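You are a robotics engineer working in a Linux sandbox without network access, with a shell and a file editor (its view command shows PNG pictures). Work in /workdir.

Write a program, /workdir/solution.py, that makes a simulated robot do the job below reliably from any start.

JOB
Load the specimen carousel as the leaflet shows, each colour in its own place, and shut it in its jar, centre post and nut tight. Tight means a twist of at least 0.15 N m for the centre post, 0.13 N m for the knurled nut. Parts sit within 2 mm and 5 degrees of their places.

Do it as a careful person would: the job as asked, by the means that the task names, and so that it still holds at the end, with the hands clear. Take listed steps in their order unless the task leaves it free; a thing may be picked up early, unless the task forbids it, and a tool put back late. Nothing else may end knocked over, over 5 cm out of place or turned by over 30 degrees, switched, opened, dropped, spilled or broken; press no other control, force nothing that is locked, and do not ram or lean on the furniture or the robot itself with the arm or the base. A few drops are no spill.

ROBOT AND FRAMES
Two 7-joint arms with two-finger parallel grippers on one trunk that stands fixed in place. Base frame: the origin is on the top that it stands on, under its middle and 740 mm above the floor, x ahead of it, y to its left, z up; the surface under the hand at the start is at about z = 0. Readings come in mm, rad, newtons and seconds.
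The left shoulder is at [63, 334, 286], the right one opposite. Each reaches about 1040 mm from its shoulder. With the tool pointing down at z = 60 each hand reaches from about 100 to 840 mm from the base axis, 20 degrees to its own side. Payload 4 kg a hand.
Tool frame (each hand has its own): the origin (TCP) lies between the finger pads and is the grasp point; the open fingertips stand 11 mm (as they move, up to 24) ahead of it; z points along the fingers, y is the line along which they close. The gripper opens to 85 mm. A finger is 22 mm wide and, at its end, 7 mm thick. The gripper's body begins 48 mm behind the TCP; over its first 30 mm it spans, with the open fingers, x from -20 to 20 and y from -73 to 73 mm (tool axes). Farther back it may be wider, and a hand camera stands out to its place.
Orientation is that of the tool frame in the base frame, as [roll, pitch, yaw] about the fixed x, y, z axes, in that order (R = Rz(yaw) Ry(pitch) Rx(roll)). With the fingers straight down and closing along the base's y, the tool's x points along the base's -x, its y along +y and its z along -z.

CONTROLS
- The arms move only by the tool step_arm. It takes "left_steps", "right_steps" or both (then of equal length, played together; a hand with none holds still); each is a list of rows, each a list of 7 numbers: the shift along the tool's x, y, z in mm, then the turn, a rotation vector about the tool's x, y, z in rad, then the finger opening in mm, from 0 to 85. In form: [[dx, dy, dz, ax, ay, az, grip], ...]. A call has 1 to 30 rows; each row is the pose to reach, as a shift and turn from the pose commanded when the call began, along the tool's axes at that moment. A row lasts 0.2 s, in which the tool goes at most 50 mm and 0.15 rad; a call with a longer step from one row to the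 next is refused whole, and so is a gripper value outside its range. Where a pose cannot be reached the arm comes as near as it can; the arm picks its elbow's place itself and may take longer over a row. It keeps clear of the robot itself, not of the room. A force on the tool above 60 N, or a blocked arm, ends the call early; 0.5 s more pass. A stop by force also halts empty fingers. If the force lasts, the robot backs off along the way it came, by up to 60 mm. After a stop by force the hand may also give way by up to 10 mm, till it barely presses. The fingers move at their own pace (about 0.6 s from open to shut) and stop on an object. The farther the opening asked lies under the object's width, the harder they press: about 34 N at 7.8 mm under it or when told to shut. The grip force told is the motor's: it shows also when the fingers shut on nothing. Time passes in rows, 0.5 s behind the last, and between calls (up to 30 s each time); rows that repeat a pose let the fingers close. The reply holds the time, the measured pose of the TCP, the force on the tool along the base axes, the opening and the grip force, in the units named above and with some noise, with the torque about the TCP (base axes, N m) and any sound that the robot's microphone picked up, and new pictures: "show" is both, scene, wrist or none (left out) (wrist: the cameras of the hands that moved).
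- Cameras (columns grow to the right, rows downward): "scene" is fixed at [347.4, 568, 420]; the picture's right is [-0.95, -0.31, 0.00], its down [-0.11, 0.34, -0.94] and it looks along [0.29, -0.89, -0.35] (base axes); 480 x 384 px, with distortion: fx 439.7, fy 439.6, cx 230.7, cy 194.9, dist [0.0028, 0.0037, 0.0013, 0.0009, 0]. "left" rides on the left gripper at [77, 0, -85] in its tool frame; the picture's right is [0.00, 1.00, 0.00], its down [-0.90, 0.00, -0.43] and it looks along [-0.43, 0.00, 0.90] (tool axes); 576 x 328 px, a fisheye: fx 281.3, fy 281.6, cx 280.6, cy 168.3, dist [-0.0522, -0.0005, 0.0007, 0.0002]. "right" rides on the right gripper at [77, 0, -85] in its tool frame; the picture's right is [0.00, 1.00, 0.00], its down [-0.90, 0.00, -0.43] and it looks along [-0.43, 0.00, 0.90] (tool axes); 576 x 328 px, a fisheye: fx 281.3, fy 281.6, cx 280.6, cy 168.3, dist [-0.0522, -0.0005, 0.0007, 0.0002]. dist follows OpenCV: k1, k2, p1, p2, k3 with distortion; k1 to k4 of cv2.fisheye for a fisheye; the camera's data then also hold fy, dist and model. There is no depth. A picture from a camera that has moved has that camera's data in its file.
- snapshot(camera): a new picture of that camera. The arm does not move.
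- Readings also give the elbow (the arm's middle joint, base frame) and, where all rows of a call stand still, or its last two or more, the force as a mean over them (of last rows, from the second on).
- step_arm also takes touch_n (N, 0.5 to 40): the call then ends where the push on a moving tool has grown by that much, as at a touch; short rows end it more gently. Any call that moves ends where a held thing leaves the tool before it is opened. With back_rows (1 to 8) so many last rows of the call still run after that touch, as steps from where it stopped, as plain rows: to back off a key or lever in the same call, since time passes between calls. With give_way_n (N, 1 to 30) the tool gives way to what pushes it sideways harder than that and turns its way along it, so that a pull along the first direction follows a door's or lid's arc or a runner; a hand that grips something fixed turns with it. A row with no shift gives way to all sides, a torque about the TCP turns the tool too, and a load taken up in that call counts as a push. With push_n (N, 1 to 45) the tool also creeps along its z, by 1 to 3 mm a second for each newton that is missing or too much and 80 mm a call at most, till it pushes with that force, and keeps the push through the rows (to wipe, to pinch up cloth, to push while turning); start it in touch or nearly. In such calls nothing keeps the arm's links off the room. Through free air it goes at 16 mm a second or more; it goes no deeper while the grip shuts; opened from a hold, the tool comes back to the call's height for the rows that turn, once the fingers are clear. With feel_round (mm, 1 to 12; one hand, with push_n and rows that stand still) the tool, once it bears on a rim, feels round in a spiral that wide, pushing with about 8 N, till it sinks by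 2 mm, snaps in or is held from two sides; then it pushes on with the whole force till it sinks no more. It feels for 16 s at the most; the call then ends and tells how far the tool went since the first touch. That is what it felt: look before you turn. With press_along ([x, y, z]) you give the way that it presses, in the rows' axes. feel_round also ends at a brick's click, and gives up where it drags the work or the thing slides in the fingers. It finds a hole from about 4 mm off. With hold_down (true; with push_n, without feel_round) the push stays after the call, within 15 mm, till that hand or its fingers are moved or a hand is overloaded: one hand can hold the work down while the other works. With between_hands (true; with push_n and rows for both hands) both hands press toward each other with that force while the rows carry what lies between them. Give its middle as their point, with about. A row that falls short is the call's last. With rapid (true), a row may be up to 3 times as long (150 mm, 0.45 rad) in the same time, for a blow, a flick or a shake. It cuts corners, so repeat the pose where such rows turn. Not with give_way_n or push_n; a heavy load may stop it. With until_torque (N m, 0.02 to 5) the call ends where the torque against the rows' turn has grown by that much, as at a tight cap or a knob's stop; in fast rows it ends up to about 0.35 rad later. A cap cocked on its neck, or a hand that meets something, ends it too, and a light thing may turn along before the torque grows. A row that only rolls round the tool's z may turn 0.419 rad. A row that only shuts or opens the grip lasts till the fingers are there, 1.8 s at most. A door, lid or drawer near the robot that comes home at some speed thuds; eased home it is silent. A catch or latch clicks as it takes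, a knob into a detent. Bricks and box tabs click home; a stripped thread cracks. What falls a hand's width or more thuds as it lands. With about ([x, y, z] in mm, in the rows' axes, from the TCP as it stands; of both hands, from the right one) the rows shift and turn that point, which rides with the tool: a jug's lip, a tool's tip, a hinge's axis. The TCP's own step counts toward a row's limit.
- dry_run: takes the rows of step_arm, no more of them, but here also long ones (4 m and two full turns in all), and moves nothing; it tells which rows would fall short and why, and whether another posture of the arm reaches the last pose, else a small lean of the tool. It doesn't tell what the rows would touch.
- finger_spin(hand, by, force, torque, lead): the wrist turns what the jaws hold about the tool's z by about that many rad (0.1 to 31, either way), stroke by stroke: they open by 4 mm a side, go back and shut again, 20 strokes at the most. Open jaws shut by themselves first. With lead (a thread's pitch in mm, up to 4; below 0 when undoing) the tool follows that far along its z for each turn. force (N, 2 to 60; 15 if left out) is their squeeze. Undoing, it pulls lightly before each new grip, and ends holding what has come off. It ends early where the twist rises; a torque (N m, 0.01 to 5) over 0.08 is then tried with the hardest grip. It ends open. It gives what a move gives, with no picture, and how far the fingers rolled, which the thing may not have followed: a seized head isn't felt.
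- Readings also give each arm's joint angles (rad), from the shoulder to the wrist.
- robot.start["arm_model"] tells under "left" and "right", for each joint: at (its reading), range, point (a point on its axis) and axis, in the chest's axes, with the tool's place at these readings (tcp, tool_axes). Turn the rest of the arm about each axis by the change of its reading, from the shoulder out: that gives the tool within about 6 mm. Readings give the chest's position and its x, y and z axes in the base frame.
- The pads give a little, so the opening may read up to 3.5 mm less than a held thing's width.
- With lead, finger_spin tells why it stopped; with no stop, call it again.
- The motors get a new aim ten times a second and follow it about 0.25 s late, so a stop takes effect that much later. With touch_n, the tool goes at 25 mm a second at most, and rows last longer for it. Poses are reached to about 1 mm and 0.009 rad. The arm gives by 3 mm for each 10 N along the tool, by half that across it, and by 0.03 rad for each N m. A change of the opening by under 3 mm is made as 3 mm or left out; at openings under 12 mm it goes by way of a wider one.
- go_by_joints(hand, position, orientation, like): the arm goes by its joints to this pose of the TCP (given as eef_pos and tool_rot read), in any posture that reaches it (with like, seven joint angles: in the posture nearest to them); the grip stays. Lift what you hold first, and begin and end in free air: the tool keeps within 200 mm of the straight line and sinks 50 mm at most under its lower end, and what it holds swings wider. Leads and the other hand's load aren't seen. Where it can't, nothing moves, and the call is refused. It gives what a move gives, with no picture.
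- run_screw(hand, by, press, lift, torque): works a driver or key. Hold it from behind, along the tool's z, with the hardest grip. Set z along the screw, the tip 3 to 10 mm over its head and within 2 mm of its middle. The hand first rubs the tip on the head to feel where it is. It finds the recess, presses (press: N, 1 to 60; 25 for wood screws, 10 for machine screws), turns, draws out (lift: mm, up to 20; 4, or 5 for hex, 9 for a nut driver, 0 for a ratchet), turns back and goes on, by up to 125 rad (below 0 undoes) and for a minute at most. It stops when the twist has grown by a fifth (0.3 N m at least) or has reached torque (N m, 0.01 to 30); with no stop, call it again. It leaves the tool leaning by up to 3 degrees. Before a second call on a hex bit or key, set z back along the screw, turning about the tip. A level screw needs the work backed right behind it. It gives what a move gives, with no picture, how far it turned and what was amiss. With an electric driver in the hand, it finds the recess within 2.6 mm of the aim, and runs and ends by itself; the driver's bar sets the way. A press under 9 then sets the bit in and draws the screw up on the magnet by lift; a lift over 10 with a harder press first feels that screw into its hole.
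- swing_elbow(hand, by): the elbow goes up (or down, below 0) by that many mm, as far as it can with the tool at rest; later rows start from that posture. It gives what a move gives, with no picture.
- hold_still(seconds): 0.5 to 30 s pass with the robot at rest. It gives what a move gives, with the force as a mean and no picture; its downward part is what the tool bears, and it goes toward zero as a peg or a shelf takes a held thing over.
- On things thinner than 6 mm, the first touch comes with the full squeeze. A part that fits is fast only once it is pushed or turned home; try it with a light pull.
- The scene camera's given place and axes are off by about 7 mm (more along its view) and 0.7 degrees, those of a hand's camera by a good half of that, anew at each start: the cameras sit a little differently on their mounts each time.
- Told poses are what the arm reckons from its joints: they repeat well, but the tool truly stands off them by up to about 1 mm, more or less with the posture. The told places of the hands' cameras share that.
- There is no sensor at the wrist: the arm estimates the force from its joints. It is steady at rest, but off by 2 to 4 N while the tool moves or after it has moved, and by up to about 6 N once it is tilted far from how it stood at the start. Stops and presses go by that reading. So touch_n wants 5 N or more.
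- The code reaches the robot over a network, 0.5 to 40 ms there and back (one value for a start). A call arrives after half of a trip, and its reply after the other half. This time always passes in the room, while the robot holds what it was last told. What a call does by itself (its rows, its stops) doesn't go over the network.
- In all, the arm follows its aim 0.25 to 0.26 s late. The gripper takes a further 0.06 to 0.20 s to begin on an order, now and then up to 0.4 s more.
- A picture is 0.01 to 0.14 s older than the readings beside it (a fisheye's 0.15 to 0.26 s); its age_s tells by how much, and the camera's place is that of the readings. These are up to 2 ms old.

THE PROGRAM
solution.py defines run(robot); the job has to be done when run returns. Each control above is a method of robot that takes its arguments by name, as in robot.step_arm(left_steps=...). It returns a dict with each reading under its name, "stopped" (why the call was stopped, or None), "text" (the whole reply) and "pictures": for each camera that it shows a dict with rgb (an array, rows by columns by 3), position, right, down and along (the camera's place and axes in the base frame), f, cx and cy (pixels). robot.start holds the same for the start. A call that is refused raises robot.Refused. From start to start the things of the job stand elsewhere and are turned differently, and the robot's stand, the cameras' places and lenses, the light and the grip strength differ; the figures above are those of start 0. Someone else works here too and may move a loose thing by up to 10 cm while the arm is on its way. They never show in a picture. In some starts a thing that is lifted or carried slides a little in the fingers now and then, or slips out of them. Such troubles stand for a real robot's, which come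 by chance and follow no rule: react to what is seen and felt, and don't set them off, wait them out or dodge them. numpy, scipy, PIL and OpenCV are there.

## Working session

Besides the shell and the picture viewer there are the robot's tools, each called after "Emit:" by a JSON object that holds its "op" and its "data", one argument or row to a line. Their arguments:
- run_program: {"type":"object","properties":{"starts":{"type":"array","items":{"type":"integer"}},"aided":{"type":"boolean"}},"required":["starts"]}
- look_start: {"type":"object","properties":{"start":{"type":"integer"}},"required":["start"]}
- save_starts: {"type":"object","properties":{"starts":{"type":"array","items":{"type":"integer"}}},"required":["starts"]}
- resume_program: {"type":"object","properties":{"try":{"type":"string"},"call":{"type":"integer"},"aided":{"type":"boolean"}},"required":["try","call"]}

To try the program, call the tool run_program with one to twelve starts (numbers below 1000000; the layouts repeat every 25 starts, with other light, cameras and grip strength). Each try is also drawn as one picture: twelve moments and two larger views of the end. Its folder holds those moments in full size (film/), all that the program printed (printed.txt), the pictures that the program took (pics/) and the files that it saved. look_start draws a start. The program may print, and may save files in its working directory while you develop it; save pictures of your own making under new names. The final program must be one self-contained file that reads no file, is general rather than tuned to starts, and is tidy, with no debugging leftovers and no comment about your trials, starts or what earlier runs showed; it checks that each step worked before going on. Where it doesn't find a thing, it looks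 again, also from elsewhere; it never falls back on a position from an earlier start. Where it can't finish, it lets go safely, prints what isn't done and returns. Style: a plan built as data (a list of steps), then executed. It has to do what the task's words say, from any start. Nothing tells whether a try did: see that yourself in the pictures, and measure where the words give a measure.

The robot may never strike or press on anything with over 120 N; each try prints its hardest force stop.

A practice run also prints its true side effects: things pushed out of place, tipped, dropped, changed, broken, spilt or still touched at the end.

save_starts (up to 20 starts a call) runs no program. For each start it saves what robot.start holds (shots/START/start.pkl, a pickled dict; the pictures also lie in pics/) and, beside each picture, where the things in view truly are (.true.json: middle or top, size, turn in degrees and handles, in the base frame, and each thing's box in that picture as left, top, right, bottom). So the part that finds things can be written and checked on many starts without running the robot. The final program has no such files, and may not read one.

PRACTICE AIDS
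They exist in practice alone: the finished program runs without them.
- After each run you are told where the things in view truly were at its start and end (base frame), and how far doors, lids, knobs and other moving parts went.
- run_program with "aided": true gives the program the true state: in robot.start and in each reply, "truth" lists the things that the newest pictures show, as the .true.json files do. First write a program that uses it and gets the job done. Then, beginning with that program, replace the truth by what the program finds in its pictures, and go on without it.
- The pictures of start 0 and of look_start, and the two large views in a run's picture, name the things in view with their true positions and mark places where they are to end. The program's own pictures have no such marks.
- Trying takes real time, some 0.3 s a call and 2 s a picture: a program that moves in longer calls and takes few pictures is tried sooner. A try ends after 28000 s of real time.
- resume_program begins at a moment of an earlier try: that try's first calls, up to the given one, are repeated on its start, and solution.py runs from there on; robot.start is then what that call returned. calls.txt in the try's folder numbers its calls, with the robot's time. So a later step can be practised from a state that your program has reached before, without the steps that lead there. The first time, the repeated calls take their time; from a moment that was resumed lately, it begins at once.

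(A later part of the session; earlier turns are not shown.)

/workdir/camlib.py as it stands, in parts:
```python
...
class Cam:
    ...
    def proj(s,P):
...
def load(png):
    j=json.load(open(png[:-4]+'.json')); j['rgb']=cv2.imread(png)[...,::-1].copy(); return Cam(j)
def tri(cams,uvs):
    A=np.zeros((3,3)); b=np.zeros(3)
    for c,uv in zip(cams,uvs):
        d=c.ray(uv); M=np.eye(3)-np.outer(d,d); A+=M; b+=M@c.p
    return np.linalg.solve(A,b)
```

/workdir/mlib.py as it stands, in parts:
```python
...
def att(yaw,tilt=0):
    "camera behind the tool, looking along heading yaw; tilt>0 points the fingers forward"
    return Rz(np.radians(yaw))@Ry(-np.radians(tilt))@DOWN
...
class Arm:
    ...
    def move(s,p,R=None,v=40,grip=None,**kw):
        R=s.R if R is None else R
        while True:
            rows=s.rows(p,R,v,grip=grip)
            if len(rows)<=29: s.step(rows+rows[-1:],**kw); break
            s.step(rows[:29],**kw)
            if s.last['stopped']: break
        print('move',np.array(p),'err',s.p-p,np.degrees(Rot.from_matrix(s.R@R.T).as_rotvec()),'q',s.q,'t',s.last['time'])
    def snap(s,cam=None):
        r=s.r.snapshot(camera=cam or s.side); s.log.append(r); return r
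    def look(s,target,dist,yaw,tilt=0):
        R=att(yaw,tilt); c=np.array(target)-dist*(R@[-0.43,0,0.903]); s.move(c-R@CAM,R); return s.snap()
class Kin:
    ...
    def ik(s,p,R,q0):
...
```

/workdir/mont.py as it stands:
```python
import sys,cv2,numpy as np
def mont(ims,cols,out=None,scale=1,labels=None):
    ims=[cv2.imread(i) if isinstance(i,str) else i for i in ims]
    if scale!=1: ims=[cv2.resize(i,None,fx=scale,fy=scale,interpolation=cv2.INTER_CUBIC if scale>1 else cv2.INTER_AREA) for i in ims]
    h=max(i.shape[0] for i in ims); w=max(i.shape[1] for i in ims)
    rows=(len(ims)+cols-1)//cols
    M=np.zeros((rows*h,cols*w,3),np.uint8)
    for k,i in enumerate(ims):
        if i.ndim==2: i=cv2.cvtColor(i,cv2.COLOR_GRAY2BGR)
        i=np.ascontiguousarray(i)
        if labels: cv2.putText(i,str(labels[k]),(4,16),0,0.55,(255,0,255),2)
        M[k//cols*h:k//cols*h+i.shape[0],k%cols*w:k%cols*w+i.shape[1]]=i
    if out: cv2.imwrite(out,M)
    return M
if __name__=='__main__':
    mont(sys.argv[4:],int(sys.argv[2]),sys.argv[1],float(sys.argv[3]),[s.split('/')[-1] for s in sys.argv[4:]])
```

Emit:
{"op": "run_program", "data": {
  "starts": [0,1],
  "aided": true
}}

```text
start 0: the program ran to its end; ended at 19 s after 12 calls; force stops 0; side effects: none; picture: runs/005_start0/film.png
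truly, at the start (base frame, mm): jar base middle [568.0, -354.0, 28.0], turned 134.0 degrees; carousel plate middle [386.0, -203.0, 12.0], turned 161.0 degrees; small mount middle [842.0, -364.0, 10.0], turned 117.0 degrees; grounding collar middle [925.0, -427.0, 5.0], turned 114.0 degrees; small mount middle [790.0, -346.0, 10.0], turned 113.0 degrees; grounding collar middle [763.0, -292.0, 5.0], turned 127.0 degrees; small mount middle [874.0, -402.0, 10.0], turned 117.0 degrees; grounding collar middle [859.0, -309.0, 5.0], turned 135.0 degrees; pin stub middle [496.0, -55.0, 13.0], turned 147.0 degrees; pin stub middle [522.0, -15.0, 13.0], turned 147.0 degrees; pin stub middle [416.0, -3.0, 13.0], turned 147.0 degrees; pin stub middle [442.0, 37.0, 13.0], turned 147.0 degrees; pin stub middle [603.0, -68.0, 13.0], turned 147.0 degrees; pin stub middle [536.0, -82.0, 13.0], turned 147.0 degrees; pin stub middle [482.0, 11.0, 13.0], turned 147.0 degrees; pin stub middle [456.0, -29.0, 13.0], turned 147.0 degrees
truly, at the end (base frame, mm): jar base middle [568.0, -354.0, 28.0], turned 134.0 degrees; carousel plate middle [386.0, -203.0, 12.0], turned 161.0 degrees; small mount middle [842.0, -364.0, 10.0], turned 117.0 degrees; grounding collar middle [925.0, -427.0, 5.0], turned 114.0 degrees; small mount middle [790.0, -346.0, 10.0], turned 113.0 degrees; grounding collar middle [763.0, -292.0, 5.0], turned 127.0 degrees; small mount middle [874.0, -402.0, 10.0], turned 117.0 degrees; grounding collar middle [859.0, -309.0, 5.0], turned 135.0 degrees; pin stub middle [496.0, -55.0, 13.0], turned 147.0 degrees; pin stub middle [522.0, -15.0, 13.0], turned 147.0 degrees; pin stub middle [416.0, -3.0, 13.0], turned 147.0 degrees; pin stub middle [442.0,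 37.0, 13.0], turned 147.0 degrees; pin stub middle [603.0, -68.0, 13.0], turned 147.0 degrees; pin stub middle [536.0, -82.0, 13.0], turned 147.0 degrees; pin stub middle [482.0, 11.0, 13.0], turned 147.0 degrees; pin stub middle [456.0, -29.0, 13.0], turned 147.0 degrees
': [160.0, 160.0, 24.0], 'yaw': 161.0, 'tilt': 0, 'foot_top_z': [0.0, 24.0]}, {'name': 'small mount', 'centre': [842.0, -364.0, 10.0], 'size': [25.0, 25.0, 19.0], 'yaw': 117.0, 'tilt': 0, 'foot_top_z': [0.0, 19.0]}, {'name': 'grounding collar', 'centre': [925.0, -427.0, 5.0], 'size': [30.0, 30.0, 10.0], 'yaw': 114.0, 'tilt': 0, 'foot_top_z': [0.0, 10.0]}, {'name': 'small mount', 'centre': [790.0, -346.0, 10.0], 'size': [25.0, 25.0, 19.0], 'yaw': 113.0, 'tilt': 0, 'foot_top_z': [0.0, 19.0]}, {'name': 'grounding collar', 'centre': [763.0, -292.0, 5.0], 'size': [30.0, 30.0, 10.0], 'yaw': 127.0, 'tilt': 0, 'foot_top_z': [0.0, 10.0]}, {'name': 'small mount', 'centre': [874.0, -402.0, 10.0], 'size': [25.0, 25.0, 19.0], 'yaw': 117.0, 'tilt': 0, 'foot_top_z': [0.0, 19.0]}, {'name': 'grounding collar', 'centre': [859.0, -309.0, 5.0], 'size': [30.0, 30.0, 10.0], 'yaw': 135.0, 'tilt': 0, 'foot_top_z': [0.0, 10.0]}, {'name': 'pin stub', 'centre': [496.0, -55.0, 13.0], 'size': [18.0, 18.0, 18.0], 'yaw': 147.0, 'tilt': 0, 'foot_top_z': [4.0, 22.0]}, {'name': 'pin stub', 'centre': [522.0, -15.0, 13.0], 'size': [18.0, 18.0, 18.0], 'yaw': 147.0, 'tilt': 0, 'foot_top_z': [4.0, 22.0]}, {'name': 'pin stub', 'centre': [416.0, -3.0, 13.0], 'size': [18.0, 18.0, 18.0], 'yaw': 147.0, 'tilt': 0, 'foot_top_z': [4.0, 22.0]}, {'name': 'pin stub', 'centre': [442.0, 37.0, 13.0], 'size': [18.0, 18.0, 18.0], 'yaw': 147.0, 'tilt': 0, 'foot_top_z': [4.0, 22.0]}, {'name': 'pin stub', 'centre': [603.0, -68.0, 13.0], 'size': [18.0, 18.0, 18.0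], 'yaw': 147.0, 'tilt': 0, 'foot_top_z': [4.0, 22.0]}, {'name': 'pin stub', 'centre': [536.0, -82.0, 13.0], 'size': [18.0, 18.0, 18.0], 'yaw': 147.0, 'tilt': 0, 'foot_top_z': [4.0, 22.0]}, {'name': 'pin stub', 'centre': [482.0, 11.0, 13.0], 'size': [18.0, 18.0, 18.0], 'yaw': 147.0, 'tilt': 0, 'foot_top_z': [4.0, 22.0]}, {'name': 'pin stub', 'centre': [456.0, -29.0, 13.0], 'size': [18.0, 18.0, 18.0], 'yaw': 147.0, 'tilt': 0, 'foot_top_z': [4.0, 22.0]}]}
move [ 361.25 -425.72  159.84] err [-0.45  0.72  0.66] [-0.03  0.14 -0.01] q [-0.1   0.38 -0.08  2.    0.36  1.02  0.67] t 13.6
move [ 530.65 -566.52  159.84] err [-0.15 -0.98 -0.04] [-0.05  0.29 -0.05] q [-0.3   0.74 -0.03  1.31  0.36  1.26  1.01] t 15.5
move [ 501.85 -601.17  248.84] err [-0.75  0.47 -0.24] [ 0.08 -0.18 -0.01] q [-0.38  0.61 -0.03  1.25  0.35  1.41  1.14] t 16.9
move [ 332.45 -460.37  248.84] err [ 0.25 -0.43 -0.74] [-0.1  -0.31  0.13] q [-0.23  0.18 -0.1   1.93  0.33  1.24  0.86] t 18.8

start 1: the program ran to its end; ended at 20 s after 12 calls; force stops 0; side effects: none; picture: runs/005_start1/film.png
truly, at the start (base frame, mm): jar base middle [541.0, -339.0, 28.0], turned 142.0 degrees; carousel plate middle [329.0, -142.0, 12.0], turned 168.0 degrees; small mount middle [781.0, -422.0, 10.0], turned 140.0 degrees; grounding collar middle [921.0, -480.0, 5.0], turned 122.0 degrees; small mount middle [745.0, -372.0, 10.0], turned 121.0 degrees; grounding collar middle [856.0, -366.0, 5.0], turned 137.0 degrees; small mount middle [882.0, -515.0, 10.0], turned 108.0 degrees; grounding collar middle [832.0, -288.0, 5.0], turned 141.0 degrees; pin stub middle [487.0, -33.0, 13.0], turned 141.0 degrees; pin stub middle [517.0, 5.0, 13.0], turned 141.0 degrees; pin stub middle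 [412.0, 27.0, 13.0], turned 141.0 degrees; pin stub middle [442.0, 65.0, 13.0], turned 141.0 degrees; pin stub middle [592.0, -56.0, 13.0], turned 141.0 degrees; pin stub middle [524.0, -63.0, 13.0], turned 141.0 degrees; pin stub middle [479.0, 35.0, 13.0], turned 141.0 degrees; pin stub middle [449.0, -3.0, 13.0], turned 141.0 degrees
truly, at the end (base frame, mm): jar base middle [541.0, -339.0, 28.0], turned 142.0 degrees; carousel plate middle [329.0, -142.0, 12.0], turned 168.0 degrees; small mount middle [781.0, -422.0, 10.0], turned 140.0 degrees; grounding collar middle [921.0, -480.0, 5.0], turned 122.0 degrees; small mount middle [745.0, -372.0, 10.0], turned 121.0 degrees; grounding collar middle [856.0, -366.0, 5.0], turned 137.0 degrees; small mount middle [882.0, -515.0, 10.0], turned 108.0 degrees; grounding collar middle [832.0, -288.0, 5.0], turned 141.0 degrees; pin stub middle [487.0, -33.0, 13.0], turned 141.0 degrees; pin stub middle [517.0, 5.0, 13.0], turned 141.0 degrees; pin stub middle [412.0, 27.0, 13.0], turned 141.0 degrees; pin stub middle [442.0, 65.0, 13.0], turned 141.0 degrees; pin stub middle [592.0, -56.0, 13.0], turned 141.0 degrees; pin stub middle [524.0, -63.0, 13.0], turned 141.0 degrees; pin stub middle [479.0, 35.0, 13.0], turned 141.0 degrees; pin stub middle [449.0, -3.0, 13.0], turned 141.0 degrees
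 'size': [160.0, 160.0, 24.0], 'yaw': 168.0, 'tilt': 0, 'foot_top_z': [0.0, 24.0]}, {'name': 'small mount', 'centre': [781.0, -422.0, 10.0], 'size': [25.0, 25.0, 19.0], 'yaw': 140.0, 'tilt': 0, 'foot_top_z': [0.0, 19.0]}, {'name': 'grounding collar', 'centre': [921.0, -480.0, 5.0], 'size': [30.0, 30.0, 10.0], 'yaw': 122.0, 'tilt': 0, 'foot_top_z': [0.0, 10.0]}, {'name': 'small mount', 'centre': [745.0, -372.0, 10.0], 'size': [25.0, 25.0, 19.0], 'yaw': 121.0, 'tilt': 0, 'foot_top_z': [0.0, 19.0]}, {'name': 'grounding collar', 'centre': [856.0, -366.0, 5.0], 'size': [30.0, 30.0, 10.0], 'yaw': 137.0, 'tilt': 0, 'foot_top_z': [0.0, 10.0]}, {'name': 'small mount', 'centre': [882.0, -515.0, 10.0], 'size': [25.0, 25.0, 19.0], 'yaw': 108.0, 'tilt': 0, 'foot_top_z': [0.0, 19.0]}, {'name': 'grounding collar', 'centre': [832.0, -288.0, 5.0], 'size': [30.0, 30.0, 10.0], 'yaw': 141.0, 'tilt': 0, 'foot_top_z': [0.0, 10.0]}, {'name': 'pin stub', 'centre': [487.0, -33.0, 13.0], 'size': [18.0, 18.0, 18.0], 'yaw': 141.0, 'tilt': 0, 'foot_top_z': [4.0, 22.0]}, {'name': 'pin stub', 'centre': [517.0, 5.0, 13.0], 'size': [18.0, 18.0, 18.0], 'yaw': 141.0, 'tilt': 0, 'foot_top_z': [4.0, 22.0]}, {'name': 'pin stub', 'centre': [412.0, 27.0, 13.0], 'size': [18.0, 18.0, 18.0], 'yaw': 141.0, 'tilt': 0, 'foot_top_z': [4.0, 22.0]}, {'name': 'pin stub', 'centre': [442.0, 65.0, 13.0], 'size': [18.0, 18.0, 18.0], 'yaw': 141.0, 'tilt': 0, 'foot_top_z': [4.0, 22.0]}, {'name': 'pin stub', 'centre': [592.0, -56.0, 13.0], 'size': [18.0, 18.0, 18.0], 'yaw': 141.0, 'tilt': 0, 'foot_top_z': [4.0, 22.0]}, {'name': 'pin stub', 'centre': [524.0, -63.0, 13.0], 'size': [18.0, 18.0, 18.0], 'yaw': 141.0, 'tilt': 0, 'foot_top_z': [4.0, 22.0]}, {'name': 'pin stub', 'centre': [479.0, 35.0, 13.0], 'size': [18.0, 18.0, 18.0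], 'yaw': 141.0, 'tilt': 0, 'foot_top_z': [4.0, 22.0]}, {'name': 'pin stub', 'centre': [449.0, -3.0, 13.0], 'size': [18.0, 18.0, 18.0], 'yaw': 141.0, 'tilt': 0, 'foot_top_z': [4.0, 22.0]}]}
move [ 361.25 -425.72  159.84] err [ 0.35 -0.58 -0.04] [ 0.04  0.22 -0.05] q [-0.12  0.38 -0.1   2.    0.36  1.02  0.67] t 14.2
move [ 530.65 -566.52  159.84] err [ 0.75 -0.18 -0.24] [-0.21 -0.08 -0.14] q [-0.31  0.74 -0.05  1.32  0.37  1.25  0.99] t 16.2
move [ 501.85 -601.17  248.84] err [-0.65  0.47  1.16] [0.22 0.07 0.01] q [-0.39  0.62 -0.05  1.24  0.36  1.42  1.14] t 17.6
move [ 332.45 -460.37  248.84] err [-0.35 -0.33 -1.24] [-0.05 -0.07  0.22] q [-0.25  0.18 -0.12  1.93  0.34  1.24  0.86] t 19.6
```

```bash
cd /workdir; ls runs/005_start0 runs/005_start0/pics; cat runs/005_start0/calls.txt; python3 mont.py v/a.png 2 1.7 runs/005_start0/pics/*[1-9]_right.png
```

```text
runs/005_start0:
calls.txt
film
film.png
pics
printed.txt
solution.py

runs/005_start0/pics:
000_left.json
000_left.png
000_right.json
000_right.png
000_scene.json
000_scene.png
005_right.json
005_right.png
007_right.json
007_right.png
010_right.json
010_right.png
012_right.json
012_right.png
014_right.json
014_right.png
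1 1.9 s step_arm
2 9.8 s go_by_joints
3 11.9 s step_arm
4 11.9 s snapshot
5 13.6 s step_arm
6 13.6 s snapshot
7 15.5 s step_arm
8 15.5 s snapshot
9 16.9 s step_arm
10 16.9 s snapshot
11 18.8 s step_arm
12 18.8 s snapshot
```

View /workdir/v/a.png

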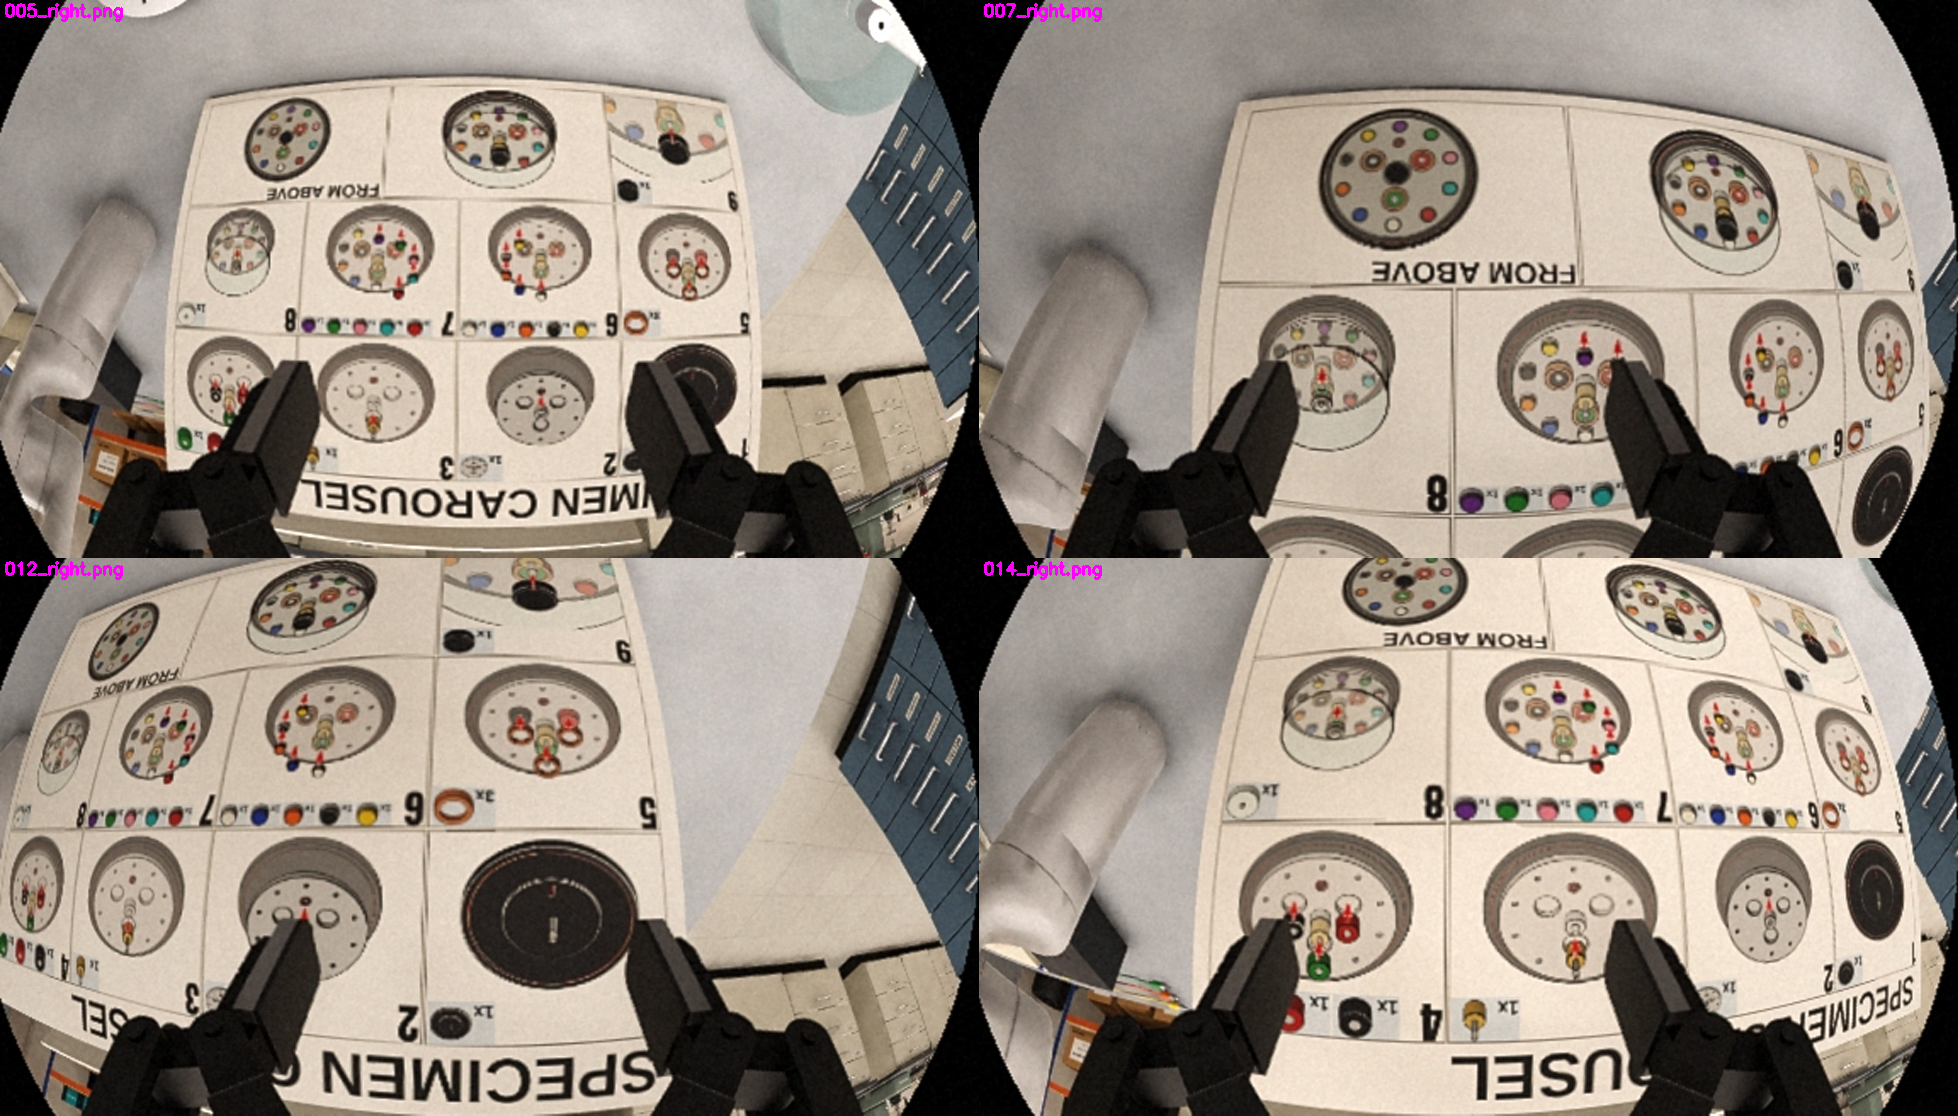

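```bash
cd /workdir; cat > leaf.py <<'E'
from camlib import *
from mont import mont
np.set_printoptions(precision=2,suppress=True)
d='runs/005_start0/pics/'
a,b,c,e,f=[load(d+n+'_right.png') for n in ['005','007','010','012','014']]
k=1.7
P1=tri([a,b,f],[[287/k,137/k],[(1397-979)/k,173/k],[(1405-979)/k,(582-558)/k]])
P2=tri([a,e,f],[[675/k,150/k],[535/k,(597-558)/k],[(1813-979)/k,(650-558)/k]])
P3=tri([a,e,f],[[185/k,438/k],[5/k,(945-558)/k],[(1232-979)/k,(1012-558)/k]][:2]) 
P4=tri([a,e,f],[[636/k,323/k],[453/k,(806-558)/k],[(1832-979)/k,(815-558)/k]])
P5=tri([a,e,f],[[310/k,325/k],[95/k,(818-558)/k],[(1466-979)/k,(808-558)/k]])
print(P1,P2,P4,P5)
n=np.cross(P4-P5,P1-P5); n/=np.linalg.norm(n); n*=np.sign(n[2]); print(n,(P2-P1)@n)
t=np.cross([0,0,1],n); t/=np.linalg.norm(t); u=np.cross(n,t); print(t,u)
def rect(cam,x0,x1,y0,y1,res):
    X,Y=np.meshgrid(np.arange(x0,x1,res),np.arange(y1,y0,-res)); uv=cam.proj(P1+X[...,None]*t+Y[...,None]*u).astype(np.float32)
    return cv2.remap(cam.rgb[...,::-1],uv[...,0],uv[...,1],cv2.INTER_CUBIC)
b1=load('runs/005_start1/pics/007_right.png'); f1=load('runs/005_start1/pics/014_right.png')
mont([rect(b,-70,70,-60,60,.22),rect(b1,-70,70,-60,60,.22),rect(f,-130,100,130,260,.3),rect(f,-200,30,40,150,.3)],2,'v/a.png')
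E
python3 leaf.py
```

```text
[ 336.85 -412.55   39.91] [ 545.03 -597.15   43.12] [ 474.97 -614.82  152.82] [ 318.19 -483.54  154.05]
[0.56 0.66 0.5 ] -4.3688752668455315
[-0.76  0.64  0.  ] [-0.32 -0.38  0.86]
```

View /workdir/v/a.png

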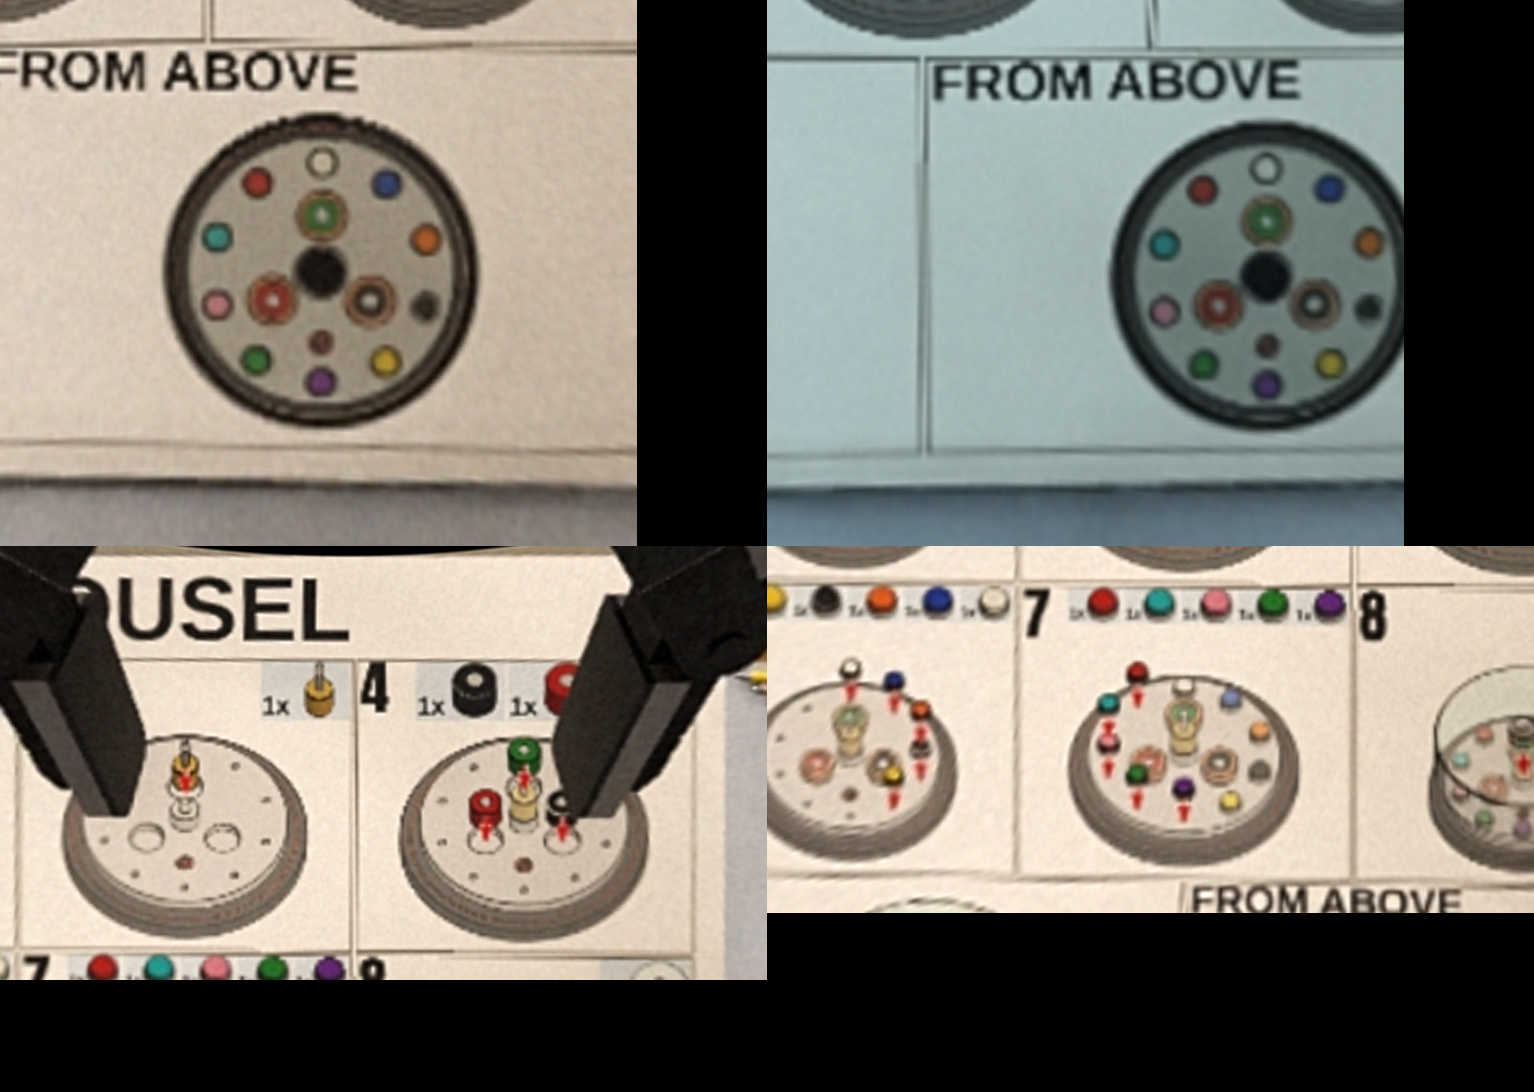

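```bash
cd /workdir; cat > ex2.py <<'E'
def run(robot):
    L=Arm(robot,'left'); A=Arm(robot,'right'); K=Kin(robot.start,'right')
    L.move([400,250,300],att(0))
    p=np.array([560,-300,330.]); R=att(180)
    q,_=K.ik(p,R,[0,0.6,0,1.3,0,1.2,0])
    A.last=robot.go_by_joints(hand='right',position=list(p),orientation=list(Rot.from_matrix(R).as_euler('xyz')),like=list(q))
    import io,contextlib
    with contextlib.redirect_stdout(open('log.txt','w')):
        for name,c,z in [('base',(568,-354),85),('plate',(386,-203),55),('stub',(496,-55),50),('nut',(663,-180),50),('post',(713,-279),80)]:
            for yaw in (100,180,260):
                A.move([c[0],c[1],z],att(yaw)); A.snap(); print(name,yaw)
            A.move([c[0],c[1],130])
            A.look([c[0],c[1],15],150,180,25); 
            A.move([c[0],c[1],130],att(180))
        A.move([790,-346,60],att(180,-20)); A.snap()
        A.move([750,-300,50],att(180,-20)); A.snap()
        A.move([700,-400,150],att(180,-20)); 
        A.move([750,-570,100],att(160,-20)); A.snap()
        A.move([720,-560,100],att(100,0)); A.snap()
        A.move([690,-550,120],att(220,0)); A.snap()
E
cat mlib.py ex2.py > solution.py
```

```text
(no output)
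```

Emit:
{"op": "run_program", "data": {
  "starts": [0]
}}

```text
start 0: the program ran to its end; ended at 95 s after 63 calls; force stops 0; side effects: none; picture: runs/006_start0/film.png
truly, at the start (base frame, mm): jar base middle [568.0, -354.0, 28.0], turned 134.0 degrees; carousel plate middle [386.0, -203.0, 12.0], turned 161.0 degrees; small mount middle [842.0, -364.0, 10.0], turned 117.0 degrees; grounding collar middle [925.0, -427.0, 5.0], turned 114.0 degrees; small mount middle [790.0, -346.0, 10.0], turned 113.0 degrees; grounding collar middle [763.0, -292.0, 5.0], turned 127.0 degrees; small mount middle [874.0, -402.0, 10.0], turned 117.0 degrees; grounding collar middle [859.0, -309.0, 5.0], turned 135.0 degrees; pin stub middle [496.0, -55.0, 13.0], turned 147.0 degrees; pin stub middle [522.0, -15.0, 13.0], turned 147.0 degrees; pin stub middle [416.0, -3.0, 13.0], turned 147.0 degrees; pin stub middle [442.0, 37.0, 13.0], turned 147.0 degrees; pin stub middle [603.0, -68.0, 13.0], turned 147.0 degrees; pin stub middle [536.0, -82.0, 13.0], turned 147.0 degrees; pin stub middle [482.0, 11.0, 13.0], turned 147.0 degrees; pin stub middle [456.0, -29.0, 13.0], turned 147.0 degrees
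truly, at the end (base frame, mm): jar base middle [568.0, -354.0, 28.0], turned 134.0 degrees; carousel plate middle [386.0, -203.0, 12.0], turned 161.0 degrees; small mount middle [842.0, -364.0, 10.0], turned 117.0 degrees; grounding collar middle [925.0, -427.0, 5.0], turned 114.0 degrees; small mount middle [790.0, -346.0, 10.0], turned 113.0 degrees; grounding collar middle [763.0, -292.0, 5.0], turned 127.0 degrees; small mount middle [874.0, -402.0, 10.0], turned 117.0 degrees; grounding collar middle [859.0, -309.0, 5.0], turned 135.0 degrees; pin stub middle [496.0, -55.0, 13.0], turned 147.0 degrees; pin stub middle [522.0, -15.0, 13.0], turned 147.0 degrees; pin stub middle [416.0, -3.0, 13.0], turned 147.0 degrees; pin stub middle [442.0, 37.0, 13.0], turned 147.0 degrees; pin stub middle [603.0, -68.0, 13.0], turned 147.0 degrees; pin stub middle [536.0, -82.0, 13.0], turned 147.0 degrees; pin stub middle [482.0, 11.0, 13.0], turned 147.0 degrees; pin stub middle [456.0, -29.0, 13.0], turned 147.0 degrees
move [400 250 300] err [-0.1  0.5  0.1] [-0.09 -0.    0.09] q [ 0.24  0.12  0.01  1.76 -0.    1.27  2.92] t 1.9
```

```bash
cd /workdir; F=($(ls runs/006_start0/pics/*_right.png | tail -n +2)); echo ${#F[@]}; python3 mont.py v/a.png 3 1.1 ${F[@]:0:12}; python3 mont.py v/b.png 3 1.1 ${F[@]:12:13}; grep -A1 move runs/006_start0/log.txt | tail -12
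```

```text
25
post 180
move [ 713 -279   80] err [-0.2 -0.7 -0.3] [-0.13 -0.07  0.27] q [ 0.49  1.34  1.48  0.94 -1.33  1.63  1.85] t 78.1
post 260
move [ 713 -279  130] err [ 0.  -0.8  0.6] [ 0.11 -0.02 -0.06] q [ 0.47  1.26  1.48  0.87 -1.28  1.7   1.81] t 79.2
move [ 722.99 -279.     66.01] err [-5.89 -0.4  31.59] [  8.48 -10.57  39.31] q [ 0.14  1.4   1.44  0.05 -1.36  1.96  0.63] t 81.2
move [ 713 -279  130] err [-0.2  1.   0.9] [ 0.21  0.17 -0.  ] q [ 0.46  1.26  1.47  0.86 -1.27  1.7   0.4 ] t 83.3
move [ 790 -346   60] err [-0.4 -0.5 -0.5] [-0.19  0.    0.1 ] q [ 0.46  1.35  1.41  1.14 -1.52  1.24  0.7 ] t 85.0
move [ 750 -300   50] err [0.4 0.3 0.6] [ 0.09 -0.23  0.2 ] q [ 0.61  1.34  1.42  1.34 -1.55  1.22  0.75] t 86.1
move [ 700 -400  150] err [-0.5 -0.2  0. ] [ 0.09  0.   -0.14] q [ 0.51  1.16  1.51  1.46 -1.44  1.36  0.96] t 87.6
move [ 750 -570  100] err [-0.1 -0.6 -0.9] [ 0.16  0.19 -0.25] q [ 0.15  1.31  1.47  1.1  -1.49  1.32  0.61] t 89.4
move [ 720 -560  100] err [0.3 0.4 0.5] [-0.29 -0.02  0.19] q [-0.07  1.34  1.45  0.57 -1.34  1.7  -0.75] t 91.8
move [ 690 -550  120] err [-0.6 -0.3 -0.2] [ 0.03 -0.35 -0.01] q [ 0.02  1.26  1.41  0.81 -1.24  1.66  1.48] t 95.5
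```

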